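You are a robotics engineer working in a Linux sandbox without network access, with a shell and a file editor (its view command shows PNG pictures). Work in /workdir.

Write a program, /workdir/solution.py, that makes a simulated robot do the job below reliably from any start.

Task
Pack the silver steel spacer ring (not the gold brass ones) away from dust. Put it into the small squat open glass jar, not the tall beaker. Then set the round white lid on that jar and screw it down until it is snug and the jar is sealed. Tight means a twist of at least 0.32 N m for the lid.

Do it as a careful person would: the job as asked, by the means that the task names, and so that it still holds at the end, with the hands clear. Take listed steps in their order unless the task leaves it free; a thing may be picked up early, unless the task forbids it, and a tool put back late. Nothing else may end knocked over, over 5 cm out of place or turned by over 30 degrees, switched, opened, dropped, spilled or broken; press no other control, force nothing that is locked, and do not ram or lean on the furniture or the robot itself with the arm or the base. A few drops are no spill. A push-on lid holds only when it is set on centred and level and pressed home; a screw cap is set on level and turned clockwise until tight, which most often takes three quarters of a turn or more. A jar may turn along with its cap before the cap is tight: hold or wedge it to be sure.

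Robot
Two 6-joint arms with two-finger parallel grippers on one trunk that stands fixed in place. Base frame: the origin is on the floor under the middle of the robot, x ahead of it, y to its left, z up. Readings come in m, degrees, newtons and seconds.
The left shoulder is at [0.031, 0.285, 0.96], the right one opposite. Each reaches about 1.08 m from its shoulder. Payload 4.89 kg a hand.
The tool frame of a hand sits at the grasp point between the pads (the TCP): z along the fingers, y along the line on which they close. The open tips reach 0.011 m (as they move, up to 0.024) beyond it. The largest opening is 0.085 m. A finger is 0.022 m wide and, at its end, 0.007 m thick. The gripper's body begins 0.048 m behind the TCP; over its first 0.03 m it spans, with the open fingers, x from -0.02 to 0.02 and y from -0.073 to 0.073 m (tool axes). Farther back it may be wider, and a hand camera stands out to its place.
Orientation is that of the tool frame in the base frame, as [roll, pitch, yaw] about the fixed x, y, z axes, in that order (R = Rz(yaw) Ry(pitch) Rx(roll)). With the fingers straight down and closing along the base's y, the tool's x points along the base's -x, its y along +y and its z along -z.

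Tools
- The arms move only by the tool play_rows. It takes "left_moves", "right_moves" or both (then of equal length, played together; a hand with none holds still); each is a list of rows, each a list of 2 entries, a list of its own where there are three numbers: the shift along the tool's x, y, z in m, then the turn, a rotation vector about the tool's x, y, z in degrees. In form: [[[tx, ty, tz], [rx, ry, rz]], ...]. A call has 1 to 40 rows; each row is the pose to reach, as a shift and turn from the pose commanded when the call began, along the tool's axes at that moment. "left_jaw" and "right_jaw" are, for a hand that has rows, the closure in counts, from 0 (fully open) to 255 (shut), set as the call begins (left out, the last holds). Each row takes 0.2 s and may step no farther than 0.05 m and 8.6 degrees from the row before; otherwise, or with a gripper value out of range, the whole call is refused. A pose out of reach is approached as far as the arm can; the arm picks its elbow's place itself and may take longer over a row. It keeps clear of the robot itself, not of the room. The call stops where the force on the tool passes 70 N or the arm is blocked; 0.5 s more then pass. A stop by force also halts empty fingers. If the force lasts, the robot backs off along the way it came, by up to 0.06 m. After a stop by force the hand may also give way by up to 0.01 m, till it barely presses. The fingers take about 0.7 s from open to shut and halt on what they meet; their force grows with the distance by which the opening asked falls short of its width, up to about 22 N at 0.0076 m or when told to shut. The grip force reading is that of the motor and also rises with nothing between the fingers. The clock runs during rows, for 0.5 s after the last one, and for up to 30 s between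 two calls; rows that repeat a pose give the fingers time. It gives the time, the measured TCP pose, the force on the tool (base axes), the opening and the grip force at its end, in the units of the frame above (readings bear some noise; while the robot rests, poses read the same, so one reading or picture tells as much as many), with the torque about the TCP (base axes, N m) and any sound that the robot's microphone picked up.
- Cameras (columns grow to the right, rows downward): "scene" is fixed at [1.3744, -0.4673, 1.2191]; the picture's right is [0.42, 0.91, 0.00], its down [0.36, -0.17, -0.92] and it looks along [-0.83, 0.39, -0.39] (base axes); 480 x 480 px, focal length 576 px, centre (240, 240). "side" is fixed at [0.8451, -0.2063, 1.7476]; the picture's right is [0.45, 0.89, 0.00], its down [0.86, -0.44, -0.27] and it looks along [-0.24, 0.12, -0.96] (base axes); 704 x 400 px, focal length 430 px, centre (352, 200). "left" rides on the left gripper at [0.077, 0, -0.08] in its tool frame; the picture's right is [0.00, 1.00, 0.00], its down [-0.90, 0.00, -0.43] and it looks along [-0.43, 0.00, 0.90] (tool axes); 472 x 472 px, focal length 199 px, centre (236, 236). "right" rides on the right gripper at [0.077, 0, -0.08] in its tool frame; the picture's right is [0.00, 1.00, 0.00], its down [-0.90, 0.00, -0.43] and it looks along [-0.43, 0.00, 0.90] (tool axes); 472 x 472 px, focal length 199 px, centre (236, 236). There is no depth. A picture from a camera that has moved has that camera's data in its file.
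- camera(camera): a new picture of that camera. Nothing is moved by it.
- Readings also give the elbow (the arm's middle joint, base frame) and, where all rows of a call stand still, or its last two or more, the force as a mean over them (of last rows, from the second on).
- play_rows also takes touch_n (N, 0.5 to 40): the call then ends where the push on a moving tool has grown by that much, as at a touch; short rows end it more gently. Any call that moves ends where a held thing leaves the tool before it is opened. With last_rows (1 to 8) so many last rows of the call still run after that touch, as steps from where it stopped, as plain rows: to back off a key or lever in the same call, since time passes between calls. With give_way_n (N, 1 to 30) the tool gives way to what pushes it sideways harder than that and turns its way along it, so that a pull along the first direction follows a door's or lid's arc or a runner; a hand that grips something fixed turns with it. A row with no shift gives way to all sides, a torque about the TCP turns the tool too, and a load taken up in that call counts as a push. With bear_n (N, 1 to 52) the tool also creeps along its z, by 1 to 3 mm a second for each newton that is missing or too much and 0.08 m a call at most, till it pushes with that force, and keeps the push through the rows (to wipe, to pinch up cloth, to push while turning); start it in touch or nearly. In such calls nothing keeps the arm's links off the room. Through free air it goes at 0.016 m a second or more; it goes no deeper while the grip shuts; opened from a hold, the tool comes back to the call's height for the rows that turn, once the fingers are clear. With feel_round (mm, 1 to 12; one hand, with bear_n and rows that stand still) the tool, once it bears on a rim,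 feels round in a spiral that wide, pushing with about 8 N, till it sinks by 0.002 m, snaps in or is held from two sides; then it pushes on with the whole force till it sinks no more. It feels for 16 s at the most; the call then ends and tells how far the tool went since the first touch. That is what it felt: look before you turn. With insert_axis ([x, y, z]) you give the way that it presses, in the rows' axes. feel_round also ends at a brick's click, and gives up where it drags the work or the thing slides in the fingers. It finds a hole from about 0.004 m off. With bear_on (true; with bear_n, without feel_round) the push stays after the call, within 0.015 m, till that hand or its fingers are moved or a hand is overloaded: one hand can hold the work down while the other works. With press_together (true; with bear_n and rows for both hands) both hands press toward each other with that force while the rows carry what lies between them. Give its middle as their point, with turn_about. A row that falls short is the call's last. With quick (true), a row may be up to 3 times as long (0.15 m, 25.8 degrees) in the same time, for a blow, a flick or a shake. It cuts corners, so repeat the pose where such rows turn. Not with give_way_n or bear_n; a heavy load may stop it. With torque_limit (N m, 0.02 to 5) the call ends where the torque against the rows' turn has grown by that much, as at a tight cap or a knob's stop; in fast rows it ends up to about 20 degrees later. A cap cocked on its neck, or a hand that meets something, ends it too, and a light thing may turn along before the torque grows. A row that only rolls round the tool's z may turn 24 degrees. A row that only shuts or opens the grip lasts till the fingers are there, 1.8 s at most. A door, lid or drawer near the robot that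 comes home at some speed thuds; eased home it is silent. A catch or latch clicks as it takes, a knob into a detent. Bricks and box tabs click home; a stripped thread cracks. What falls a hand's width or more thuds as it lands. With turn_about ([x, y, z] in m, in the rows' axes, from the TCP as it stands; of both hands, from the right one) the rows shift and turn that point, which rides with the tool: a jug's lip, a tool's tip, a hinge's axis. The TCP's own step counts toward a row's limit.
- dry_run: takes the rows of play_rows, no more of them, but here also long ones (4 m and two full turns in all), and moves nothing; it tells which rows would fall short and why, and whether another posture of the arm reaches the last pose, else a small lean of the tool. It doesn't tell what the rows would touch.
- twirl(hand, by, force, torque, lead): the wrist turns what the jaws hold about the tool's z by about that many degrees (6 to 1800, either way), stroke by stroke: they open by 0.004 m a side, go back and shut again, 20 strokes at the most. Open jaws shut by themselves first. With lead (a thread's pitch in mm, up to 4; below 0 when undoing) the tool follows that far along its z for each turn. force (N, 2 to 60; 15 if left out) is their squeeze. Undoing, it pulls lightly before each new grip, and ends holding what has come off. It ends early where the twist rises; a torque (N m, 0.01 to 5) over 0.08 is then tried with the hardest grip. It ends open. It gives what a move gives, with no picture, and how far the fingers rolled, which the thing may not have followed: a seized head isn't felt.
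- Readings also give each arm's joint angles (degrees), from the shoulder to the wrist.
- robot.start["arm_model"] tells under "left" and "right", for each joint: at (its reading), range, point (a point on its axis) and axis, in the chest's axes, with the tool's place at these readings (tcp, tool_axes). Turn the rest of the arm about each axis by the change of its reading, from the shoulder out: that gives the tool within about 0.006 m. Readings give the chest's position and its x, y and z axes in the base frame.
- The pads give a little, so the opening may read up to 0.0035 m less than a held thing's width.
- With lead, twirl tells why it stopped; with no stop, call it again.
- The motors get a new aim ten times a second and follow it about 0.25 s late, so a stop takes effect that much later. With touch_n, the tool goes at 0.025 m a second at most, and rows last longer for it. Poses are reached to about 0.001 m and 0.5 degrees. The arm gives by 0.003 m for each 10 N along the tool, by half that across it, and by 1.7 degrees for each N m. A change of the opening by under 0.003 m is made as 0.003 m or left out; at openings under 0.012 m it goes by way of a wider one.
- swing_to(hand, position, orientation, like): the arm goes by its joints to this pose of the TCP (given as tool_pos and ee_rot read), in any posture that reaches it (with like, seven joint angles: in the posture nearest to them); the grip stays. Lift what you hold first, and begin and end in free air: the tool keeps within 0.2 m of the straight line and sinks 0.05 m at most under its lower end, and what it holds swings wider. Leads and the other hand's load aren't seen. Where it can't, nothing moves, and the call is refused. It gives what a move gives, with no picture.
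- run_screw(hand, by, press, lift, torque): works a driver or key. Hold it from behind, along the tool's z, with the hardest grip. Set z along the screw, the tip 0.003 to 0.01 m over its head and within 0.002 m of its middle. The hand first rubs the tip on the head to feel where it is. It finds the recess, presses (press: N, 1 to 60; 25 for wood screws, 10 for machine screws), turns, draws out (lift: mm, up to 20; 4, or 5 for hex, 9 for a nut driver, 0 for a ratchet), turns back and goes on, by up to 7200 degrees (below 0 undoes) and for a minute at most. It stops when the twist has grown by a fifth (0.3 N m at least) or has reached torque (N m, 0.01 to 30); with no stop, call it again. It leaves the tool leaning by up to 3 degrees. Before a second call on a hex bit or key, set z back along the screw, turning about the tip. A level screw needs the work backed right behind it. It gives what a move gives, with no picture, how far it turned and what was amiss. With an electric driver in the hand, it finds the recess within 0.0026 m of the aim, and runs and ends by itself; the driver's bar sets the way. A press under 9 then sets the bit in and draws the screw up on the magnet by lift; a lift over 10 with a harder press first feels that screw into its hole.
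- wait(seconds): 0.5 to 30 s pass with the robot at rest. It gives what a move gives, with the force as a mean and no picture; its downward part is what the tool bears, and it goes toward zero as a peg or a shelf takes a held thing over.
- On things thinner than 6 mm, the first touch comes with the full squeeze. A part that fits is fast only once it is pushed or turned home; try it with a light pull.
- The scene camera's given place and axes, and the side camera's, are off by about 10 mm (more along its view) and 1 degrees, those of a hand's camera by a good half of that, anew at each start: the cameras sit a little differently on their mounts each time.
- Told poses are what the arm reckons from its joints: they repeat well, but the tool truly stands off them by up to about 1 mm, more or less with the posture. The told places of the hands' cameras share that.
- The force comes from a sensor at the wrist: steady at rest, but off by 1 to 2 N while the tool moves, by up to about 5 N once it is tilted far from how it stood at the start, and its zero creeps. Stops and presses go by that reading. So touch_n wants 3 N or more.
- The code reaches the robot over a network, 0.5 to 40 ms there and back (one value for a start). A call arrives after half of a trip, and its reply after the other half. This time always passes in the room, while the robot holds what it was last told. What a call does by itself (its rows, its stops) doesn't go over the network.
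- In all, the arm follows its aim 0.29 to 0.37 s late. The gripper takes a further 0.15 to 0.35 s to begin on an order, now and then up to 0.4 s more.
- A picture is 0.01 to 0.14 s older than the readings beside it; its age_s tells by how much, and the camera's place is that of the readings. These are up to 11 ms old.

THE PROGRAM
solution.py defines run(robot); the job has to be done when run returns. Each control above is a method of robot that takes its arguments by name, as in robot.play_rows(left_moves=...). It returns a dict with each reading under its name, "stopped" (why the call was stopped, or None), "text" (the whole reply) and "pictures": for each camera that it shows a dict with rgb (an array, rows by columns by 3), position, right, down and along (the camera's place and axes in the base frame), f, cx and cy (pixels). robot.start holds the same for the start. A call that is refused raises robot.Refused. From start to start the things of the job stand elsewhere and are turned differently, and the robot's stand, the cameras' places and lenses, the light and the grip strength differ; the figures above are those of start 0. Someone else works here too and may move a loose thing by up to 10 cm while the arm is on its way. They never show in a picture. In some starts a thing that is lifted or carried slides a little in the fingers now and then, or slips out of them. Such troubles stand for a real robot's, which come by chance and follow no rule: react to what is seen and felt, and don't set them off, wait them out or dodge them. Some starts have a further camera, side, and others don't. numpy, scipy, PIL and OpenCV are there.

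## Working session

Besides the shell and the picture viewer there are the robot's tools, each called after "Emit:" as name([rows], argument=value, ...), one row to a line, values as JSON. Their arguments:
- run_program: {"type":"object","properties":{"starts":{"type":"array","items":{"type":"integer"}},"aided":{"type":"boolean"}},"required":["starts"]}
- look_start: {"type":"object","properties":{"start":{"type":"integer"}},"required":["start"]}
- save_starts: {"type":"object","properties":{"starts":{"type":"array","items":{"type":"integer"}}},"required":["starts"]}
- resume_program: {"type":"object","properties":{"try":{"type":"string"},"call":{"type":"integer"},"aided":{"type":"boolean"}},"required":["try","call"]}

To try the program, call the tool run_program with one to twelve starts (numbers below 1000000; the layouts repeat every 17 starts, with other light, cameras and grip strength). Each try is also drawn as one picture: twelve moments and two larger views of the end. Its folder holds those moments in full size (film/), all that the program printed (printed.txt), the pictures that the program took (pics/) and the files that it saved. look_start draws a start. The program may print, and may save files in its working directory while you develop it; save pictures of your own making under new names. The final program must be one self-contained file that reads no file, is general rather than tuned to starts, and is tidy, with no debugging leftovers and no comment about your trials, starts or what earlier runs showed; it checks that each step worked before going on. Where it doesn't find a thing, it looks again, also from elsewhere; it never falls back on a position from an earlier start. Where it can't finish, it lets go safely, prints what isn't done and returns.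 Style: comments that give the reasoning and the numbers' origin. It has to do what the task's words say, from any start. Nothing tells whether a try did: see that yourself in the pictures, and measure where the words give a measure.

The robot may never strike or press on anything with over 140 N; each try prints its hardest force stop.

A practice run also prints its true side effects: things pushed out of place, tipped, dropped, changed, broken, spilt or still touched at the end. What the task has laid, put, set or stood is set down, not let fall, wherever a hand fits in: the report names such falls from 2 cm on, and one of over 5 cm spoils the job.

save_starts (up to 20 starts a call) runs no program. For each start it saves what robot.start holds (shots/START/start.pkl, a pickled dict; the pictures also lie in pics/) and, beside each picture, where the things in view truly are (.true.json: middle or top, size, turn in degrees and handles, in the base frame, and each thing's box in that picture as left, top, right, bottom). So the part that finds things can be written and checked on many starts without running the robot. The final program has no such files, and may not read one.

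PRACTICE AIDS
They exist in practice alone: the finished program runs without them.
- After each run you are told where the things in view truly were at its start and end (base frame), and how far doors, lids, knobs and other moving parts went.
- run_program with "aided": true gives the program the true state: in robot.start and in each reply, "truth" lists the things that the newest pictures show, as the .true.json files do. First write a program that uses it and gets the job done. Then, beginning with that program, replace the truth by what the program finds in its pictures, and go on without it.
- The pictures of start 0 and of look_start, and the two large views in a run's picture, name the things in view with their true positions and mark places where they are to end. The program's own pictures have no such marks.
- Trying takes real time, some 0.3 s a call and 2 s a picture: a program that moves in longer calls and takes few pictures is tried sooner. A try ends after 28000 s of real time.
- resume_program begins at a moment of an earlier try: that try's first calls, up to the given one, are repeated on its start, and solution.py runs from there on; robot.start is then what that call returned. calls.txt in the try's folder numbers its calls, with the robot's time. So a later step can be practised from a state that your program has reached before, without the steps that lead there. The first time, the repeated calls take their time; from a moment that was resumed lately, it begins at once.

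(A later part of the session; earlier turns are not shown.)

```bash
cd /workdir; cat src/b_vision.py
```

```text
# ------------------------------------------------------------------------------------ pictures

class Grid:
    """A square raster on a level plane; rows run along x and columns along y."""

    def __init__(self, centre, reach, cell):
        half = int(round(reach / cell))
        self.corner = np.asarray(centre[:2]) - half * cell
        self.cell, self.size = cell, 2 * half + 1

    def place(self, index):
        return self.corner + self.cell * np.asarray(index)

    def index(self, place):
        steps = np.rint((np.asarray(place)[..., :2] - self.corner) / self.cell).astype(int)
        return tuple(np.clip(steps, 0, self.size - 1).T)

    def distance(self, place):
        x, y = (self.corner - place[:2])[:, None] + self.cell * np.arange(self.size)
        return np.hypot(x[:, None], y[None, :])


def band(image, fine, coarse):
    return cv2.GaussianBlur(image, (0, 0), fine) - cv2.GaussianBlur(image, (0, 0), coarse)


def specks(mask, least):
    """The cells of a mask that lie in patches of fewer than `least` cells."""
    patches = cv2.connectedComponents(mask.astype(np.uint8))[1]
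    return (np.bincount(patches.ravel()) < least)[patches] & (patches > 0)


def vertex(before, peak, after):
    """Where a parabola through three evenly spaced values has its top."""
    return 0.5 * (before - after) / min(before - 2 * peak + after, -1e-9)


class View:
    """One picture of a hand camera. `mount` is that camera's shift and turn off its told place."""

    def __init__(self, picture, mount, opening, holding):
        self.mount, self.rgb = mount, picture["rgb"]
        self.told_at = np.array(picture["position"])
        self.told_axes = np.column_stack([picture["right"], picture["down"], picture["along"]])
        self.lens = np.array([[picture["f"], 0, picture["cx"] - 0.5],
                              [0, picture["f"], picture["cy"] - 0.5], [0, 0, 1]])
        # In the logarithm, contrast does not depend on exposure; 12 counts calm the dark grain.
        self.grey = np.log(self.rgb.astype(np.float32).mean(2) + 12)
        self.texture = band(self.grey, 0.7, 2.5)
        # Fingers and what they hold fill the lower half, but for a gap between open fingers.
        self.mask = np.zeros(self.grey.shape, np.uint8)
        self.mask[3:238 if holding else 256, 3:-3] = 1
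        if opening == OPEN:
            cv2.fillPoly(self.mask, [np.array([[182, 255], [290, 255], [316, 388], [156, 388]])], 1)
        self.white = np.percentile(self.grey[self.mask > 0], 90)

    def camera(self):
        return (self.told_at + self.told_axes @ self.mount[:3],
                self.told_axes @ Rotation.from_rotvec(self.mount[3:]).as_matrix())

    def project(self, points):
        at, frame = self.camera()
        rays = (points - at) @ frame @ self.lens.T
        return rays[..., :2] / np.maximum(rays[..., 2:], 1e-6)

    def lift(self, pixels, z):
        """The points at the levels z that show at these pixels."""
        at, frame = self.camera()
        rays = np.c_[pixels, np.ones(len(pixels))] @ np.linalg.inv(self.lens).T @ frame.T
        return at + rays * ((z - at[2]) / np.minimum(rays[:, 2], -1e-6))[:, None]

    def plane(self, z):
        """The homography from (x, y) on the level z to pixels."""
        at, frame = self.camera()
        return self.lens @ frame.T @ np.array([[1, 0, -at[0]], [0, 1, -at[1]], [0, 0, z - at[2]]])

    def flat(self, image, grid, z, method=cv2.INTER_LINEAR):
        """The image as a plan of the level z."""
        raster = np.array([[0, grid.cell, grid.corner[0]], [grid.cell, 0, grid.corner[1]], [0, 0, 1]])
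        return cv2.warpPerspective(image, self.plane(z) @ raster, (grid.size, grid.size),
                                   flags=method | cv2.WARP_INVERSE_MAP, borderMode=cv2.BORDER_REPLICATE)

    def covers(self, grid, z):
        """The cells in view; beyond 58 degrees from the vertical they are too smeared to use."""
        at = self.camera()[0]
        steep = grid.distance(at) < (at[2] - z) * np.tan(np.radians(58))
        return steep & (self.flat(self.mask, grid, z, cv2.INTER_NEAREST) > 0)


def sweep(view, others, low, high):
    """Levels from low to high, and for each how well the other views match every pixel there."""
    eye = view.camera()[0][2]
    # Steps of 0.08 in inverse depth shift the picture by under a pixel on a 5 cm baseline.
    levels = eye - 1 / np.arange(1 / (eye - low), 1 / (eye - high), 0.08)
    own = view.texture[:390]
    size, window = own.shape[::-1], (5, 5)
    power = cv2.blur(own * own, window) + 0.02 ** 2      # contrast under 2 % is grain
    scores = np.zeros((len(levels),) + own.shape, np.float32)
    for score, z in zip(scores, levels):
        count = np.zeros(own.shape, np.uint8)
        for other in others:
            warp = other.plane(z) @ np.linalg.inv(view.plane(z))
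            seen = cv2.warpPerspective(other.mask, warp, size, flags=cv2.WARP_INVERSE_MAP)
            theirs = cv2.warpPerspective(other.texture, warp, size,
                                         flags=cv2.WARP_INVERSE_MAP | cv2.INTER_LINEAR)
            score += seen * 2 * cv2.blur(own * theirs, window) / (power + cv2.blur(theirs * theirs, window))
            count += seen
        score *= view.mask[:390] / np.maximum(count, 2).astype(np.float32)
    return levels, scores


def tie_points(first, second, z, reach):
    """Pixel pairs at which two views show the same patch of bench, up to `reach` cells apart."""
    grid = Grid((first.told_at + second.told_at) / 2, 0.55, 0.002)
    a, b = (band(view.flat(view.grey, grid, z), 0.8, 3) for view in (first, second))
    half = 13                                            # a patch spans two of the bench's holes
    shared = (first.covers(grid, z) & second.covers(grid, z)).astype(np.uint8)
    shared = cv2.erode(shared, np.ones((2 * half + 5,) * 2), borderValue=0)
    wide, ties = half + reach, []
    for i, j in np.argwhere(shared[wide:-wide:22, wide:-wide:22]) * 22 + wide:
        fit = cv2.matchTemplate(b[i - wide:i + wide + 1, j - wide:j + wide + 1],
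                                a[i - half:i + half + 1, j - half:j + half + 1], cv2.TM_CCOEFF_NORMED)
        u, v = np.unravel_index(fit.argmax(), fit.shape)
        if fit[u, v] > 0.7 and 0 < u < 2 * reach and 0 < v < 2 * reach:
            shift = np.array([u + vertex(*fit[u - 1:u + 2, v]), v + vertex(*fit[u, v - 1:v + 2])]) - reach
            ties.append([*first.project(np.r_[grid.place((i, j)), z]),
                         *second.project(np.r_[grid.place(shift + (i, j)), z])])
    return first, second, np.array(ties).reshape(-1, 4)


def edge_maps(views, grid, z):
    """Edge direction, edge density, brightness and number of views on the level z.

    The direction is a complex number of twice its angle, so that light-to-dark and dark-to-light
    add up. Only edges that truly lie on this level fall on the same cells in all views.
    """
    edges, density, light, count = 0, 0, 0, 0
    for view in views:
        plan = cv2.GaussianBlur(view.flat(view.grey, grid, z), (0, 0), max(0.8, 0.0008 / grid.cell))
        seen = view.covers(grid, z)
        slope = (cv2.Sobel(plan, -1, 0, 1) + 1j * cv2.Sobel(plan, -1, 1, 0)) / (8000 * grid.cell)
        edge = seen * slope ** 2 / (abs(slope) ** 2 + 0.015 ** 2)     # 1.5 % a mm is a faint edge
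        edges, density = edges + edge, density + abs(edge)
        light, count = light + seen * (plan - view.white), count + seen
    shared = np.maximum(count, 1).astype(np.float32)
    # Glare wipes an edge out in some views, so blank views weigh less than those that show it.
    return edges / (0.6 * density + 0.4 * shared), density / shared, light / shared, count


def likeness(thing, views, grid, z):
    """For each cell, how much the views look like this thing standing there on the level z."""
    maps = [edge_maps(views, grid, z + height) for _, height in thing.edges]
    half = int(0.03 / grid.cell)
    offset = np.add.outer(np.arange(-half, half + 1), 1j * np.arange(-half, half + 1))
    distance = abs(offset) * grid.cell

    def mean(image, weights):
        return cv2.filter2D(np.float32(image), -1, weights / abs(weights).sum())

    rings = []
    for (radius, _), (edges, *_) in zip(thing.edges, maps):
        ring = np.maximum(0, 1 - abs(distance - radius) / grid.cell)
        rings.append(sum(cv2.filter2D(part(edges).copy(), -1, part(ring * np.exp(2j * np.angle(offset))) / ring.sum())
                         for part in (np.real, np.imag)))
    _, busy, light, count = maps[0]
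    if thing in (JAR, UPTURNED):
        score = np.mean(rings, 0)
    elif thing is SPACER:       # both the bore and the outline must be there
        score = np.sqrt(np.maximum(rings[0], 0) * np.maximum(rings[1] + rings[2], 0) / 2)
    elif thing is ON_EDGE:      # its round side mirrors the room: a lone dark block on the bench
        around = (distance > 0.02) & (distance < 0.03)
        dark = np.clip((mean(light, around) - light - 0.1) / 0.3, 0, 1)
        score = mean(dark, np.maximum(0, 0.016 - distance)) - mean(dark, around)
    else:                       # the lid's disc is blank
        disc = distance < 0.017
        score = (2 * rings[0] + rings[1]) / 3 - mean(busy, disc)
        if len(views) > 1:      # out of the hand's shadow, it is at least 70 % as light as the bench
            score += np.minimum(0, mean(light, disc) + 0.35)
    return score * (count >= min(3, len(views)))


def is_golden(views, place, z):
    """Whether a ring's top is redder than blue by a quarter, also against the bench round it."""
    grid = Grid(place, 0.03, 0.001)
    radius, tints = grid.distance(place), [0.0]
    top, bench = (radius > 0.0045) & (radius < 0.0105), radius > 0.02
    for view in views:
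        if view.covers(grid, z + SPACER.height)[top].all():
            plan = view.flat(view.rgb, grid, z + SPACER.height) + 8.0
            warmth = np.log(plan[..., 0] / plan[..., 2])
            tints.append(warmth[top].mean() - max(0, np.median(warmth[bench])))
    return np.percentile(tints, 75) > 0.25


def is_hollow(views, place, z):
    """Whether a lid's far side is darker than its near side, as where the inner wall shows.

    The wall is a third darker than the disc; on the closed side the two are alike to 1 %.
    """
    grid = Grid(place, 0.025, 0.001)
    offsets = grid.place(np.moveaxis(np.indices((grid.size,) * 2), 0, -1)) - place
    rim, shades = abs(grid.distance(place) - 0.017) < 0.002, []
    for view in views:
        if view.covers(grid, z + LID.height)[rim].all():
            far = offsets @ direction(heading(place - view.camera()[0][:2]))[:2]
            plan = view.flat(view.grey, grid, z + LID.height)
            shades.append(plan[rim & (far < -0.012)].mean() - plan[rim & (far > 0.012)].mean())
    return len(shades) > 0 and np.mean(shades) > 0.12


def sightings(thing, views, z, centre, reach, cell, plausible=None):
    """Up to four (score, place) for a thing within reach of a centre, the best first."""
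    grid = Grid(centre, reach + 0.03, cell)
    score = likeness(thing, views, grid, z)
    left, found = np.where(grid.distance(centre) <= reach, score, 0), []
    while len(found) < 4 and left.max() > 0.4 * thing.sure:
        i, j = np.unravel_index(left.argmax(), left.shape)
        fine = np.clip([vertex(*score[i - 1:i + 2, j]), vertex(*score[i, j - 1:j + 2])], -0.5, 0.5)
        place = grid.place(fine + (i, j))
        left[grid.distance(place) < 0.03] = 0
        if plausible and not plausible(thing, place):
            continue
        if thing in forms_of(SPACER):
            genuine = not is_golden(views, place, z)
        else:                   # a single steep view does not show the inner wall
            genuine = thing is JAR or len(views) == 1 or is_hollow(views, place, z) == (thing is UPTURNED)
        if genuine:
            found.append((float(score[i, j]), place))
    return found


# --------------------------------------------------------------------------------------- bench

class Bench:
    """What is known of the workplace: its level, its extent and what stands on it."""

    TALL = 0.21        # the close scans measure no higher; what reaches this may go on upward

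    def __init__(self):
        self.mounts = {"left": np.zeros(6), "right": np.zeros(6)}
        self.z = None
        self.prior = None                          # expected level and its uncertainty
        self.felt = False
        self.ties, self.views = [], []
        self.points = None                         # the surface points of the newest scan
        self.grid = Grid((0.3, 0.0), 1.5, 0.004)
        self.bare = np.zeros((self.grid.size,) * 2, bool)
        self.was_bare = self.bare.copy()           # free cells when something was about to be lifted
        self.heights = np.zeros(self.bare.shape, np.float32)
        self.inland = np.zeros_like(self.heights)
        self.places = {}                           # where the things of the job stand
        self.bumps = []                            # points where the fingers met what the map lacks
        self.tree = None

    def guess_level(self, view, others):
        """Take the level on which most pixels of some parallel views agree as the bench top."""
        eye = view.camera()[0][2]
        levels, scores = sweep(view, others, eye - 0.75, eye - 0.2)
        best = scores.argmax(0)[scores.max(0) > 0.7]
        votes = np.bincount(best, minlength=len(levels))
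        if votes.max() > 1500:                     # about a hand's area of bench
            self.z = levels[best[abs(best - votes.argmax()) <= 1]].mean()
            self.prior = self.z, 0.02

    def felt_at(self, z):
        """A fingertip has touched the bench: that settles its level better than pictures do."""
        self.prior, self.felt = (z, 0.0002), True
        self.adjust(self.ties, (0.003, 0.001, 0.0007))

    def calibrate(self, views):
        """Fit the camera mounts and the level so that the bench looks the same from all views.

        The holes repeat every 25 mm, so neighbouring views, which differ least, go first.
        """
        near = [tie_points(a, b, self.z, 6) for a, b in zip(views, views[1:])]
        if sum(len(pixels) for _, _, pixels in near) < 30:
            return False
        self.adjust(self.ties + near, (0.008, 0.004, 0.002, 0.001, 0.001))
        pairs = list(zip(views, views[1:])) + list(zip(views, views[3:]))
        for view in views[::3] if self.views else ():
            pairs.append((view, min(self.views, key=lambda old: np.linalg.norm(old.told_at - view.told_at))))
        self.ties += [tie_points(a, b, self.z, 4) for a, b in pairs]
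        self.adjust(self.ties, (0.003, 0.002, 0.001, 0.0007, 0.0007))
        self.views += views
        return True

    def adjust(self, ties, tolerances):
        """Gauss-Newton steps; ties that miss by more than the step's tolerance count less."""
        def misses(values):
            self.mounts["left"][:], self.mounts["right"][:], self.z = values[:6], values[6:12], values[12]
            return np.concatenate([(a.lift(pixels[:, :2], self.z) - b.lift(pixels[:, 2:], self.z))[:, :2]
                                   for a, b, pixels in ties])

        values = np.r_[self.mounts["left"], self.mounts["right"], self.z]
        expected = np.r_[np.zeros(12), self.prior[0]]
        spread = np.r_[np.tile([0.005] * 3 + [0.009] * 3, 2), self.prior[1]]    # 5 mm, half a degree
        for tolerance in tolerances:
            miss = misses(values)
            weight = 500 / (1 + (miss ** 2).sum(1, keepdims=True) / tolerance ** 2)
            slopes = [((misses(values + step) - miss) * weight).ravel() / 1e-5 for step in 1e-5 * np.eye(13)]
            values = values + np.linalg.lstsq(
                np.r_[np.transpose(slopes), np.diag(1 / spread)],
                np.r_[-(miss * weight).ravel(), (expected - values) / spread], rcond=None)[0]
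        misses(values)
        self.tree = None

    def surface(self, views):
        """Points on the things in a run of views, kept where more views confirm than refute them."""
        depths = []
        for k, view in enumerate(views):
            others = views[max(0, k - 2):k] + views[k + 1:k + 3]
            levels, scores = sweep(view, others, self.z, view.camera()[0][2] - 0.09)
            best = scores.max(0)
            raised = best - scores[0] > 0.15
            # The contrast of the bench's edge spills over the dark floor beside it by 7 pixels.
            light = (view.grey > cv2.dilate(view.grey, np.ones((15, 15))) - 0.5)[:390]
            depth = np.where(raised, levels[scores.argmax(0)], self.z)
            depths.append((np.where(best > 0.5, depth, np.nan), raised | light))
        kept = []
        for view, (depth, usable) in zip(views, depths):
            pixels = np.argwhere(np.isfinite(depth) & usable)
            points = view.lift(pixels[:, ::-1], depth[tuple(pixels.T)])
            points = points[np.linalg.norm(points - view.told_at, axis=1) < 0.75]
            agree, refute = np.zeros((2, len(points)))
            for other, (theirs, _) in zip(views, depths):
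                if other is not view:
                    u, v = np.clip(np.rint(other.project(points)), 0, np.array(theirs.shape[::-1]) - 1).astype(int).T
                    agree += abs(theirs[v, u] - points[:, 2]) < 0.009      # one step of the sweep
                    refute += theirs[v, u] < points[:, 2] - 0.009
            kept.append(points[(agree >= 2) & (agree > refute)])
        return np.concatenate(kept)

    def chart(self, views, centre, robot):
        """Enter a scan in the map. `robot` holds the arms' spheres, which are no obstacles."""
        points = self.surface(views)
        apart, nearest = cKDTree(robot[:, :3]).query(points)
        own_stand = (points[:, 0] < 0.17) & (abs(points[:, 1]) < 0.6)
        self.points = points = points[(apart > robot[nearest, 3] + 0.04) & ~own_stand]
        raised = points[:, 2] > self.z + 0.004
        bare, heights = np.zeros_like(self.bare), np.zeros_like(self.heights)
        bare[self.grid.index(points[~raised])] = True
        np.maximum.at(heights, self.grid.index(points[raised]), points[raised, 2] - self.z)
        # One hole taken for another leaves a speck: low at the scan's rim, or high in the air.
        solid = cv2.morphologyEx((heights > 0).astype(np.uint8), cv2.MORPH_OPEN, np.ones((3, 3)))
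        heights[(heights < 0.02) & (solid == 0)] = 0
        for level, least in ((0.14, 16), (0.0, 6)):
            speck = specks(heights > level, least)
            heights[speck] = cv2.medianBlur(np.where(speck, 0, heights), 5)[speck]
        bare &= ~specks(cv2.dilate(bare.astype(np.uint8), np.ones((3, 3))), 200)
        # Low things may have been moved since; under tall ones, bench may show beneath an overhang.
        self.heights[bare & (self.heights < 0.07) | (self.grid.distance(centre) < 0.1)] = 0
        self.heights = np.maximum(self.heights, heights)
        self.bare |= bare
        self.outline()
        for thing, place in list(self.places.items()):
            self.put(thing, place)
        self.tree = None

    def plausible(self, thing, place):
        """Whether the map agrees that a thing stands at a place."""
        cells = self.grid.distance(place) < thing.radius
        # The post holders are rings like the spacer, but more than twice as tall.
        if np.median(self.heights[cells]) > thing.height + 0.011:
            return False
        # The jar's wall is as dark as the spacer's side, and so is bench hidden behind a mount.
        if thing is ON_EDGE and (np.linalg.norm(place - self.places.get(JAR, place)) < 0.036
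                                 or np.percentile(self.heights[cells], 80) < 0.018):
            return False
        # What has tumbled lies where nothing lay before.
        return thing not in (ON_EDGE, UPTURNED) or self.was_bare[cells].mean() > 0.6

    def filling(self, jar):
        """By how many points of the newest scan the jar's contents outnumber its bare floor.

        Floor or spacer, flat or on its edge, each give several hundred points.
        """
        heights = self.points[np.linalg.norm(self.points[:, :2] - jar, axis=1) < 0.014, 2] - self.z
        return ((heights > 0.01) & (heights < 0.035)).sum() - (heights < JAR_FLOOR).sum()

    def put(self, thing, place):
        """Note where a thing stands; from then on its true shape counts, not the rough map."""
        covered = self.grid.distance(place) < thing.radius + 0.007
        self.heights[covered & (self.heights < thing.height + 0.02)] = 0
        self.bare |= covered & (self.grid.distance(place) < thing.radius)
        self.places[thing] = place
        self.tree = None

    def note_bumps(self, bumps):
        self.bumps, self.tree = bumps, None

    def outline(self):
        """Work out each cell's distance from the bench's edge, below zero outside it.

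        The bench is the largest patch of the map once gaps of up to 4 cm are bridged. Blur and
        rounding make it two cells too wide.
        """
        top = cv2.morphologyEx((self.bare | (self.heights > 0)).astype(np.uint8), cv2.MORPH_CLOSE,
                               cv2.getStructuringElement(cv2.MORPH_ELLIPSE, (11, 11)))
        patches = cv2.connectedComponents(top)[1]
        top = patches == 1 + np.bincount(patches.ravel(), minlength=2)[1:].argmax()
        self.heights[~top] = 0
        inside, outside = (cv2.distanceTransform(part.astype(np.uint8), cv2.DIST_L2, 5) for part in (top, ~top))
        self.inland = (inside - outside - 2) * self.grid.cell

    def obstacles(self):
        """Points on all that is mapped, taken as solid down to the bench, and on the robot's stand."""
        heights = np.where(self.heights > self.TALL, 0.8, self.heights)
        around = cv2.erode(heights, np.ones((3, 3)))
        cells = np.argwhere(heights > 0)
        points = [np.c_[self.grid.place(cells), self.z + heights[heights > 0]]]
        for height in np.r_[0.003:self.TALL:0.006, self.TALL:0.8:0.03]:
            wall = np.argwhere((heights > height) & (around < height))
            points.append(np.c_[self.grid.place(wall), np.full(len(wall), self.z + height)])
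        # The front edge of the crossbar that carries the arms, and the mast between them.
        points.append([(0.15, y, 0.8) for y in np.arange(-0.55, 0.55, 0.01)])
        points.append([(0.06, 0.0, z) for z in np.arange(0.8, 1.6, 0.01)])
        return np.concatenate(points + self.bumps)

    def clearance(self, spheres, without=None):
        """The least gap between spheres (x, y, z, radius) and anything but the bench top."""
        if self.tree is None:
            self.tree = cKDTree(self.obstacles())
        # The map is a cell too fat, and mounts are slimmer at the foot than they look from above.
        slim = np.where(spheres[:, 2] < self.z + 0.03, 0.003, 0)
        gaps = [self.tree.query(spheres[:, :3], distance_upper_bound=0.15)[0] + slim]
        for thing, place in self.places.items():
            if thing is not without:
                aside = np.linalg.norm(spheres[:, :2] - place, axis=1) - thing.radius
                gaps.append(np.hypot(np.maximum(aside, 0), np.maximum(spheres[:, 2] - self.z - thing.height, 0)))
        return min(0.08, (np.min(gaps, 0) - spheres[:, 3]).min())
```

```bash
cd /workdir; cat f.sh src/z_dev.py res.py t19.py t25.py; ls runs | tail -15; X=zzz ./f.sh 029_start39 0 2000 | tail -80
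```

```text
#!/bin/bash
grep -v -e calibrate -e views_from -e '> travel' -e '> let_go' -e '> forget' -e ' 9 0.42' -e ' 7 0.55' runs/$1/dev.txt | awk -v a=$2 -v b=${3:-9999} '$1>=a && $1<=b' | grep -v -e "${X:- play }" | sed -e 's/np.float64//g;s/array//g;s/  */ /g' -e "s/[(',)]//g" -e 's/; the commanded.*//;s/stopped in row/row/;s/ cpu .*//;s/the force on the tool changed.*/TOUCH/' | cut -c1-${W:-150}


# ---- development hooks
import pickle as _pk, time as _tm, traceback as _tb
np.set_printoptions(precision=4,suppress=True,linewidth=200)
_L=open('dev.txt','w'); _S={'t':0,'T':{},'views':[],'tag':'','t0':_tm.time()}
def _p(*a): print('%6.1f'%_S['t'],*a,file=_L,flush=True)
_N={'steel spacer':'steel spacer','lid':'lid','jar':'crystal jar','jar with its lid':'lid','upturned lid':'lid','spacer on its edge':'steel spacer'}
def _truth(r):
    for t in r.get('truth') or []:
        if t['name'] in('steel spacer','crystal jar') or (t['name']=='lid' and t['size'][0]>0.04):
            _S['T'][t['name']]=t
def _ts(): return ' '.join('%s %s y%d t%d'%(k[-3:],np.array(t['centre']),t['yaw'],t['tilt']) for k,t in _S['T'].items())
class _Rob:
    def __init__(s,r): s.r=r; s.start=r.start; s.Refused=r.Refused; _truth(r.start)
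    def __getattr__(s,n):
        def f(**k):
            r=getattr(s.r,n)(**k); _truth(r); _S['n']=_S.get('n',0)+1
            if 'time' in r: _S['t']=r['time']
            if n=='camera':
                _S['views'].append(dict(r['pictures'][k['camera']],hand=k['camera'],tag=_S['tag'],T={a:dict(b) for a,b in _S['T'].items()},t=_S['t']))
            else:
                h=k.get('hand') or ('left' if 'left_moves' in k else 'right')
                ex=[l[:200] for l in r['text'].split('\n') if l and not l.startswith(('left','right','chest','time'))]
                if _S['tag']!='views_from' or ex: _p('   ',n[:4],h[0],len(k.get(h+'_moves',[])),{a:b for a,b in k.items() if a in('touch_n','torque_limit',h+'_jaw')},np.array(r[h+'_tool_pos']),r[h+'_ee_rot'],'F',r[h+'_ft_force'],'Tz',r[h+'_ft_torque'][2],'w',r[h+'_width'],r[h+'_grip_force'],ex or '')
            return r
        return f
def _hook(cls,name,show=None):
    old=getattr(cls,name)
    def new(s,*a,**k):
        tag=_S['tag']; _S['tag']=name; t=_tm.process_time()
        if not show: _p('>',name,*[getattr(x,'name',np.round(x,4) if isinstance(x,np.ndarray) else x) for x in a if not isinstance(x,list)])
        try: r=old(s,*a,**k)
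        except Exception as e:
            _p('!',name,repr(e))
            if not isinstance(e,(Hitch,Stuck)): _p(_tb.format_exc()); print('BUG',repr(e))
            raise
        finally: _S['tag']=tag
        if show: _p('=',name,show(s,a,r),'cpu %.1f'%(_tm.process_time()-t))
        return r
    setattr(cls,name,new)
for _n in('scan','views_from','travel','fold','grasp','turn_over','lid_lies_seated','release','set_down','relay','pack','cover','seal','let_go','carry','forget'): _hook(Job,_n)
_hook(Job,'sight',lambda s,a,r:(a[2].name,r,_ts()))
_hook(Job,'plan_carry',lambda s,a,r:r and (r[0].name,r[1],round(s.gap(r[0],r[1],2*a[0].radius+s.PLAY,without=a[0]),4)))
_hook(Job,'bring_jar_between_hands',lambda s,a,r:(r[0].name,r[1:]))
_hook(Job,'look_into_jar',lambda s,a,r:r)
_hook(Job,'screw',lambda s,a,r:r)
_hook(Job,'seat',lambda s,a,r:r)
_hook(Arm,'feel_down',lambda s,a,r:r)
_hook(Bench,'calibrate',lambda s,a,r:(r,round(s.z,4),np.round(np.r_[s.mounts['left'],s.mounts['right']]*1000,1)))
_hook(Bench,'felt_at',lambda s,a,r:(a,round(s.z,4)))
_hook(Bench,'guess_level',lambda s,a,r:s.z)
_sg=sightings
def sightings(thing,views,z,centre,reach,cell,*more):
    r=_sg(thing,views,z,centre,reach,cell,*more); T=_S['T'].get(_N[thing.name])
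    _p('  see',thing.name,len(views),reach,[('%.2f'%a,'%.3f %.3f'%tuple(p) if T is None or np.linalg.norm(p-T['centre'][:2])>0.012 else 'ERR %.1f %.1f'%tuple((p-T['centre'][:2])*1000)) for a,p in r])
    return r
_sn=Job.snap
def _snap(s,arm):
    v=_sn(s,arm); _S['views'][-1].update(opening=arm.opening,load=arm.load and (arm.load[0].name,arm.load[1]),pose=arm.pose.copy(),z=s.bench.z)
    if arm.load:
        T=_S['T'].get(_N[arm.load[0].name])
        if T: _p('  INHAND',arm.load[0].name,np.round(1000*(axes(arm.pose).T@(np.array(T['centre'])-arm.foot()-UP*arm.load[0].height/2)),1),'tilt',T['tilt'])
    return v
Job.snap=_snap
_ji=Job.__init__
def _init(s,r): _ji(s,r); _S['job']=s
Job.__init__=_init
class _Pk(_pk.Pickler):
    def persistent_id(s,o):
        if isinstance(o,Thing): return ('T',o.name)
        if isinstance(o,_Rob): return ('R',)
        if isinstance(o,type) and o.__name__ in('Job','Arm','Bench','View','Grid','Load'): return ('C',o.__name__)
class _Up(_pk.Unpickler):
    def persistent_load(s,k): return _S['rob'] if k[0]=='R' else globals()[k[1]] if k[0]=='C' else [t for t in(SPACER,LID,JAR,CAPPED,ON_EDGE,UPTURNED) if t.name==k[1]][0]
def _gs(v): return {**{k:x for k,x in v.__dict__.items() if k not in('grey','texture')},'rgb':cv2.imencode('.png',v.rgb)[1],'mask':cv2.imencode('.png',v.mask)[1]}
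def _ss(v,d):
    v.__dict__.update(d); v.rgb=cv2.imdecode(v.rgb,1); v.mask=cv2.imdecode(v.mask,0); v.grey=np.log(v.rgb.astype(np.float32).mean(2)+12); v.texture=band(v.grey,0.7,2.5)
View.__getstate__=_gs; View.__setstate__=_ss
_in=Job.insist
def _insist(s,step):
    _S['k']=_S.get('k',0)+1
    if _S['k']>1 and not _S.get('res'):
        s.bench.tree=None; _Pk(open('state%d_call%d.pkl'%(_S['k'],_S['n']),'wb')).dump(s)
    return _in(s,step)
Job.insist=_insist
_run=run
def _resume(path,steps):
    def f(rob):
        _S['rob']=rob; _S['res']=1; job=_S['job']=_Up(open(path,'rb')).load()
        try:
            for n in steps: job.insist(getattr(job,n))
        except (Hitch,Stuck,rob.Refused) as t: print('Stopped',t)
        job.withdraw()
    return f
def run(robot):
    try: _run(_Rob(robot))
    except Exception: _tb.print_exc(); _p(_tb.format_exc())
    b=_S['job'].bench; _p('END',_ts(),'real',_tm.time()-_S['t0'],'cpu',_tm.process_time())
    for v in _S['views']: v['rgb']=cv2.imencode('.png',v['rgb'])[1]
    _pk.dump((_S['views'],b.mounts,b.z,b.heights.astype(np.float16),b.bare),open('log.pkl','wb'))

import glob as _gl
def _load(rob,pat):
    _S['rob']=rob; _S['res']=1; best=None
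    for f in _gl.glob('/workdir/runs/'+pat):
        j=_Up(open(f,'rb')).load(); d=sum(np.linalg.norm(a.pose[:3]-rob.start[a.name+'_tool_pos']) for a in j.arms)
        if best is None or d<best[0]: best=d,j,f
    job=_S['job']=best[1]; job.bench.bumps=[]; return job
from t15 import *
import pickle as _pk
class Up(_pk.Unpickler):
    def persistent_load(s,k): return None if k[0]=='R' else globals()[k[1]] if k[0]=='C' else [t for t in(SPACER,LID,JAR,CAPPED,ON_EDGE,UPTURNED) if t.name==k[1]][0]
def _ss(v,d):
    v.__dict__.update(d); v.rgb=cv2.imdecode(v.rgb,1); v.mask=cv2.imdecode(v.mask,0); v.grey=np.log(v.rgb.astype(np.float32).mean(2)+12); v.texture=band(v.grey,0.7,2.5)
View.__setstate__=_ss
def state(d,k=2): return Up(open(glob.glob(d+'/state%d_*'%k)[0],'rb')).load()
if __name__=='__main__':
  for d in sorted(glob.glob('runs/019_start*')):
    j,R=scans(d); b=j.bench; z=b.z; o=state(d).bench
    e=lambda g: 45<g[-1].e['T']['steel spacer']['tilt']<135
    k0=[e(g) for g in R].index(True)
    old=o.views[:20+9*k0]; print(d,k0,len(o.views))
    seen=[]
    for g in R[k0:k0+10]:
        T=g[-1].e['T']; c=np.mean([v.e['pose'][:3]+axes(v.e['pose'])[:,2]*0.235 for v in g],0)[:2]; tp=np.array(T['steel spacer']['centre'][:2])
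        G=Grid(c,0.45,0.0015); s=likeness(ON_EDGE,g,G,z); s[G.distance(c)>0.42]=0
        for _ in range(40):
            k=np.unravel_index(s.argmax(),s.shape); v=s[k]; p=G.place(k)
            if v<0.25: break
            s[G.distance(p)<0.03]=0
            g2=Grid(p,0.04,0.002); so=likeness(ON_EDGE,old,g2,z)[g2.distance(p)<0.006].max(); cnt=edge_maps(old,g2,z)[3][20,20]
            D=b.grid.distance(p); true=np.linalg.norm(p-tp)<0.012
            wb=o.bare[D<0.016].mean(); wh=(o.heights[D<0.02]>0).mean(); inl=o.inland[o.grid.index(p)]
            if true or (wh<0.3 and inl>0): seen.append((true,v,p,np.linalg.norm(p-c),so,cnt,wb,wh,inl,np.percentile(b.heights[D<0.009],75),(b.heights[(D>0.024)&(D<0.034)]>0).mean()))
    seen.sort(key=lambda r:(not r[0],r[4]/r[1]))
    for r in [r for r in seen if r[0]][:5]+[r for r in seen if not r[0]][:9]: print('  T%d s%.2f %s d%.2f | old %.2f n%d bare %.2f occ %.2f inl %.2f | h %.3f ring %.2f'%r)
from dv import *
j,V=loadrun(sys.argv[1]); b=j.bench; c=np.array(eval(sys.argv[2])); t=float(sys.argv[3])
m=showmap(b,c,0.2,4); W=[v for v in V if v.e['tag']=='sight']; v=min(W,key=lambda v:abs(v.e['t']-t))
S=[u for u in V if u.e['tag']=='views_from' and u.e['t']<t][-9:]; G=Grid(c,0.2,0.001)
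pl=sum(u.flat(u.rgb,G,b.z+0.004)*u.covers(G,b.z)[...,None].astype(float) for u in S)/np.maximum(1,sum(u.covers(G,b.z) for u in S))[...,None]
cv2.imwrite('v/a.png',np.hstack([m[:400,:400],pl[::-1,::-1,::-1][:400,:400].astype(np.uint8),cv2.resize(v.rgb[...,::-1],(400,400))]))
026_start42
026_start45
026_start9
027_start15
028_start15
029_start35
029_start36
029_start37
029_start39
029_start41
029_start42
029_start43
029_start44
029_start47
029_start56
 781.4 play l 1 {left_jaw: 0} [0.4812 0.4204 1.0928] [179.7 0.0 179.6] F [0.4 -0.7 -0.6] Tz 0.01 w 0.0848 0.1 
 788.2 play r 31 {} [ 0.4792 -0.4198 1.0912] [179.9 -0.1 180.0] F [-0.5 1.3 0.7] Tz -0.03 w 0.0307 0.2 
 793.4 play l 22 {} [0.246 0.1494 0.9921] [-180.0 -0.1 -95.5] F [0.9 -0.8 -0.7] Tz 0.01 w 0.0848 0.0 
 811.3 see jar 9 0.01 [0.77 ERR 0.2 -1.0]
 811.3 = look_into_jar -878
 811.3 > scan [0.4848 0.0319]
 821.6 play l 1 {left_jaw: 0} [0.2457 0.1492 0.9917] [-179.8 0.1 -15.3] F [0.8 -1.1 -0.8] Tz -0.01 w 0.0848 0.0 
 825.9 play l 18 {} [0.4846 0.031 0.9918] [-179.9 -0.1 -2.7] F [0.3 -0.7 -0.9] Tz 0.0 w 0.0848 0.0 
 843.9 see steel spacer 9 0.01 [0.71 ERR -0.8 -0.7]
 843.9 = plan_carry right [ 0.4814 0.0055 0.7907 -4.0075 0.  -20. ] 0.0134
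 843.9 > grasp right steel spacer [ 0.4814 0.0055 0.7907 -4.0075 0. -20. ]
 856.1 play r 1 {right_jaw: 147} [ 0.479 -0.4199 1.0912] [179.9 -0.1 180.0] F [-0.2 0.6 0.6] Tz -0.02 w 0.036 0.0 
 861.7 play l 24 {} [0.4783 0.4201 1.0911] [-180.0 0.0 -179.7] F [0.6 -1.0 -0.5] Tz -0.02 w 0.0848 0.1 
 868.0 play r 28 {} [0.5171 0.0023 0.9148] [179.9 20.1 176.1] F [0.1 0.5 1.3] Tz -0.02 w 0.036 0.1 
 868.0 see steel spacer 1 0.008 [0.89 ERR -0.5 0.8]
 870.1 play r 7 {} [0.442 0.0102 0.9162] [179.9 20.1 175.6] F [0.1 1.1 0.4] Tz -0.07 w 0.036 0.1 
 870.1 = sight steel spacer [ 0.4818 0.007  0.7907 -4.0075 0.  -20. ] cer [0.486 0.006 0.765] y-23 t180 jar [0.246 0.15 0.786] y131 t0 lid [0.4 0.13 0
 876.0 play r 26 {touch_n: 5} [0.4818 0.0066 0.8057] [179.9 20.0 176.1] F [0.5 1.4 1.1] Tz -0.06 w 0.036 0.0 
 877.8 play r 6 {touch_n: 5} [0.4817 0.0069 0.7918] [-179.6 19.9 176.3] F [-0.2 1.0 1.6] Tz -0.06 w 0.036 0.1 
 880.6 play r 13 {touch_n: 4} [0.4817 0.0071 0.7854] [-179.8 20.0 175.9] F [0.0 0.7 1.1] Tz -0.06 w 0.036 0.0 ["row 11 right hand: TOUCH
 880.6 = feel_down -0.0016911777174187792
 881.9 play r 3 {} [0.4816 0.0071 0.7885] [-179.8 20.0 176.0] F [0.6 0.8 0.2] Tz -0.06 w 0.036 0.0 
 883.3 play r 1 {right_jaw: 255} [0.4817 0.007 0.7887] [179.7 19.8 175.8] F [0.4 1.7 1.1] Tz -0.09 w 0.0244 21.0 
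 885.0 play r 5 {} [0.4798 0.0072 0.8089] [179.8 19.7 175.8] F [-0.1 0.9 -0.2] Tz -0.07 w 0.0244 20.3 
 888.8 play r 15 {} [0.3061 0.111 0.8278] [180.0 20.0 148.0] F [0.3 1.2 -0.7] Tz -0.08 w 0.0244 20.6 
 888.8 INHAND steel spacer [ 0.3 -0.2 -0.4] tilt 180
 888.8 see jar 1 0.008 [0.64 ERR 0.5 1.1]
 890.7 play r 8 {} [0.2498 0.1486 0.8602] [180.0 20.0 148.0] F [0.4 1.0 0.3] Tz -0.08 w 0.0244 20.5 
 891.6 play r 3 {} [0.2501 0.1485 0.8603] [180.0 20.0 148.0] F [0.5 0.6 0.0] Tz -0.06 w 0.0244 20.1 
 891.6 ! sight Hitchthe right arm stopped short None
 891.6 ! pack Hitchthe right arm stopped short None
 891.6 > set_down right [0.32 0.2 ]
 892.8 play l 8 {} [0.4686 0.4202 1.0711] [-179.9 0.1 -179.7] F [0.3 -1.2 -0.2] Tz -0.01 w 0.0848 0.0 
 893.7 play l 4 {} [0.4682 0.4198 1.071 ] [-180.0 0.0 -179.7] F [0.4 -1.2 -0.5] Tz -0.02 w 0.0848 0.1 
 893.7 ! travel Hitchthe left arm stopped short None
 893.7 ! set_down Hitchthe left arm stopped short None
 893.7 ! let_go Hitchthe left arm stopped short None
 893.7 > set_down right [0.32 0.2 ]
 894.8 play l 8 {} [0.4686 0.4199 1.0508] [-180.0 0.0 -179.7] F [0.5 -1.1 -0.5] Tz 0.0 w 0.0848 0.1 
 895.6 play l 5 {} [0.4686 0.4199 1.0509] [-180.0 0.0 -179.7] F [0.5 -1.2 -0.3] Tz 0.0 w 0.0848 0.0 
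 895.6 ! travel Hitchthe left arm stopped short None
 895.6 ! set_down Hitchthe left arm stopped short None
 895.6 ! let_go Hitchthe left arm stopped short None
 895.6 > set_down right [0.32 0.2 ]
 896.7 play l 8 {} [0.4686 0.42 1.031 ] [-180.0 0.0 -179.7] F [0.4 -1.1 -0.4] Tz 0.03 w 0.0848 0.0 
 897.6 play l 5 {} [0.4686 0.42 1.031 ] [-180.0 0.0 -179.7] F [0.6 -1.0 -0.4] Tz 0.03 w 0.0848 0.1 
 897.6 ! travel Hitchthe left arm stopped short None
 897.6 ! set_down Hitchthe left arm stopped short None
 897.6 ! let_go Hitchthe left arm stopped short None
 897.6 > set_down right [0.32 0.2 ]
 898.7 play l 8 {} [0.4688 0.4199 1.0218] [-179.9 0.0 -179.7] F [0.6 -0.5 -0.2] Tz 0.02 w 0.0848 0.0 
 899.6 play l 5 {} [0.468 0.4195 1.0228] [-180.0 0.0 -179.7] F [0.6 -0.9 -0.1] Tz 0.0 w 0.0848 0.0 
 899.6 ! travel Hitchthe left arm stopped short None
 899.6 ! set_down Hitchthe left arm stopped short None
 899.6 ! let_go Hitchthe left arm stopped short None
 899.6 > set_down right [0.32 0.2 ]
 900.7 play l 8 {} [0.4664 0.4199 1.0116] [-179.9 0.0 -179.7] F [0.5 -1.0 -0.3] Tz 0.0 w 0.0848 0.0 
 901.6 play l 5 {} [0.4664 0.4199 1.0117] [-180.0 0.0 -179.7] F [0.5 -0.9 -0.1] Tz 0.0 w 0.0848 0.1 
 901.6 ! travel Hitchthe left arm stopped short None
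 901.6 ! set_down Hitchthe left arm stopped short None
 901.6 ! let_go Hitchthe left arm stopped short None
 901.6 > set_down right [0.32 0.2 ]
 902.7 play l 8 {} [0.4664 0.4199 1.0117] [-180.0 0.0 -179.7] F [0.4 -1.0 -0.4] Tz 0.01 w 0.0848 0.0 
 903.5 play l 5 {} [0.4664 0.4199 1.0117] [-180.0 0.0 -179.7] F [0.4 -0.9 -0.1] Tz 0.0 w 0.0848 0.0 
 903.5 ! travel Hitchthe left arm stopped short None
 903.5 ! set_down Hitchthe left arm stopped short None
 903.5 ! let_go Hitchthe left arm stopped short None
 903.5 > set_down right [0.32 0.2 ]
 904.6 play l 8 {} [0.4664 0.4199 1.0116] [-180.0 0.0 -179.7] F [0.7 -0.9 -0.2] Tz 0.0 w 0.0848 0.0 
 905.5 play l 5 {} [0.4664 0.4199 1.0117] [-180.0 0.0 -179.7] F [0.5 -0.8 -0.3] Tz 0.0 w 0.0848 0.1 
 905.5 ! travel Hitchthe left arm stopped short None
 905.5 ! set_down Hitchthe left arm stopped short None
 905.5 ! let_go Hitchthe left arm stopped short None
 905.5 > set_down right [0.32 0.2 ]
 906.6 play l 8 {} [0.4664 0.4199 1.0116] [-180.0 0.0 -179.7] F [0.5 -0.8 -0.3] Tz -0.01 w 0.0848 0.0 
 907.5 play l 5 {} [0.4664 0.4199 1.0117] [-180.0 0.0 -179.7] F [0.6 -0.9 -0.3] Tz 0.0 w 0.0848 0.1 
 907.5 ! travel Hitchthe left arm stopped short None
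 907.5 ! set_down Hitchthe left arm stopped short None
 907.5 ! let_go Hitchthe left arm stopped short None
 907.5 END cer [0.253 0.146 0.837] y-51 t180 jar [0.246 0.15 0.786] y131 t0 lid [0.4 0.13 0.766] y-90 t0 real 1970.0259144306183
```

```bash
cd /workdir; W=170 ./f.sh 029_start39 0 790 | grep -v -e ' see .* 9 0.01' -e INHAND -e '> scan' | cut -c1-170 | tail -120; cat runs/029_start39/printed.txt | head -30
```

```text
 6.3 = guess_level 0.7653429515721801
 95.0 > pack
 164.7 = look_into_jar -905
 261.8 = plan_carry left [ 0.588  -0.1  0.7882 74.4359 0.  0. ] -0.0012
 261.8 > grasp left steel spacer [ 0.588 -0.1 0.7882 74.4359 0. 0. ]
 300.7 see steel spacer 1 0.008 [0.81 ERR -0.3 -1.2]
 302.9 = sight steel spacer [ 0.5877 -0.1012 0.7882 74.4359 0.  0. ] cer [ 0.588 -0.1 0.765] y-19 t0 jar [0.246 0.15 0.786] y131 t0 lid [0.4 0.13 0.766] y-90 t0
 313.5 = feel_down -0.0019374385096811997
 316.2 ! grasp Hitchthe jaws missed the steel spacer
 316.2 ! pack Hitchthe jaws missed the steel spacer
 320.1 > pack
 346.6 = look_into_jar -912
 445.4 = plan_carry right [ 0.526  -0.0879 0.7883 -83.5385 0.  0. ] -0.0017
 445.4 > grasp right steel spacer [ 0.526 -0.0879 0.7883 -83.5385 0. 0. ]
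 472.7 see steel spacer 1 0.008 [0.86 ERR 0.2 0.0]
 474.6 = sight steel spacer [ 0.5262 -0.088  0.7883 -83.5385 0.  0. ] cer [ 0.526 -0.088 0.765] y-26 t0 jar [0.246 0.15 0.786] y131 t0 lid [0.4 0.13 0.766] y-90 t0
 479.4 ! grasp Hitchthe fingers did not come down beside the steel spacer
 479.4 ! pack Hitchthe fingers did not come down beside the steel spacer
 481.5 > pack
 511.3 = look_into_jar -851
 565.6 = plan_carry right [ 0.526  -0.0879 0.7884 -93.54  0.  0. ] -0.0002
 565.6 > grasp right steel spacer [ 0.526 -0.0879 0.7884 -93.54 0. 0. ]
 599.9 see steel spacer 1 0.008 [0.84 ERR 0.0 0.1]
 601.9 = sight steel spacer [ 0.526  -0.0879 0.7884 -93.54  0.  0. ] cer [ 0.526 -0.088 0.765] y-26 t0 jar [0.246 0.15 0.786] y131 t0 lid [0.4 0.13 0.766] y-90 t0
 611.9 = feel_down -9.055936118884667e-05
 614.6 = felt_at 0.7618230769230769 0.7618
 618.9 ! travel Hitchthe right arm stopped short row 8 right hand: the held thing left the tool
 618.9 ! sight Hitchthe right arm stopped short row 8 right hand: the held thing left the tool
 618.9 ! pack Hitchthe right arm stopped short row 8 right hand: the held thing left the tool
 620.4 > pack
 650.5 = look_into_jar -893
 733.5 = plan_carry right [ 0.5171 0.0151 0.7907 -60.755  0.  -20. ] 0.0121
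 733.5 > grasp right steel spacer [ 0.5171 0.0151 0.7907 -60.755 0. -20. ]
 759.3 see steel spacer 1 0.008 [0.96 ERR -0.6 0.5]
 761.4 = sight steel spacer [ 0.5175 0.0168 0.7907 -60.755  0.  -20. ] cer [0.52 0.013 0.765] y-10 t180 jar [0.246 0.15 0.786] y131 t0 lid [0.4 0.13 0.766] y-90 t0
 771.7 = feel_down -0.0018889534204643565
 777.5 ! travel Hitchthe right arm stopped short row 5 right hand: the held thing left the tool
 777.5 ! sight Hitchthe right arm stopped short row 5 right hand: the held thing left the tool
 777.5 ! pack Hitchthe right arm stopped short row 5 right hand: the held thing left the tool
 780.5 > pack
Once more: the jaws missed the steel spacer
Once more: the fingers did not come down beside the steel spacer
Once more: the right arm stopped short (stopped in row 8 (right hand): the held thing left the tool; the commanded pose is now the measured one)
Once more: the right arm stopped short (stopped in row 5 (right hand): the held thing left the tool; the commanded pose is now the measured one)
Once more: the right arm stopped short (None)
Once more: the left arm stopped short (None)
Once more: the left arm stopped short (None)
Once more: the left arm stopped short (None)
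Once more: the left arm stopped short (None)
Once more: the left arm stopped short (None)
Once more: the left arm stopped short (None)
Once more: the left arm stopped short (None)
Stopped: twelve attempts failed. Not done: putting the spacer in the jar, setting the lid on, screwing the lid tight, putting the jar back.
The hands stay where they are: the left arm stopped short (None)
```

```bash
cd /workdir; ls runs/029_start39 runs/029_start39/film; grep -n "891\.\|890\.\|892\.\|893\." runs/029_start39/calls.txt | cut -c1-400
```

```text
runs/029_start39:
calls.txt
dev.txt
film
film.png
log.pkl
pics
printed.txt
solution.py

runs/029_start39/film:
00_0s.png
01_24s.png
02_68s.png
03_101s.png
04_142s.png
05_200s.png
06_288s.png
07_370s.png
08_497s.png
09_599s.png
10_747s.png
11_907s.png
393:393 890.7 s play_rows
394:394 891.6 s play_rows
395:395 892.8 s play_rows
396:396 893.7 s play_rows
```

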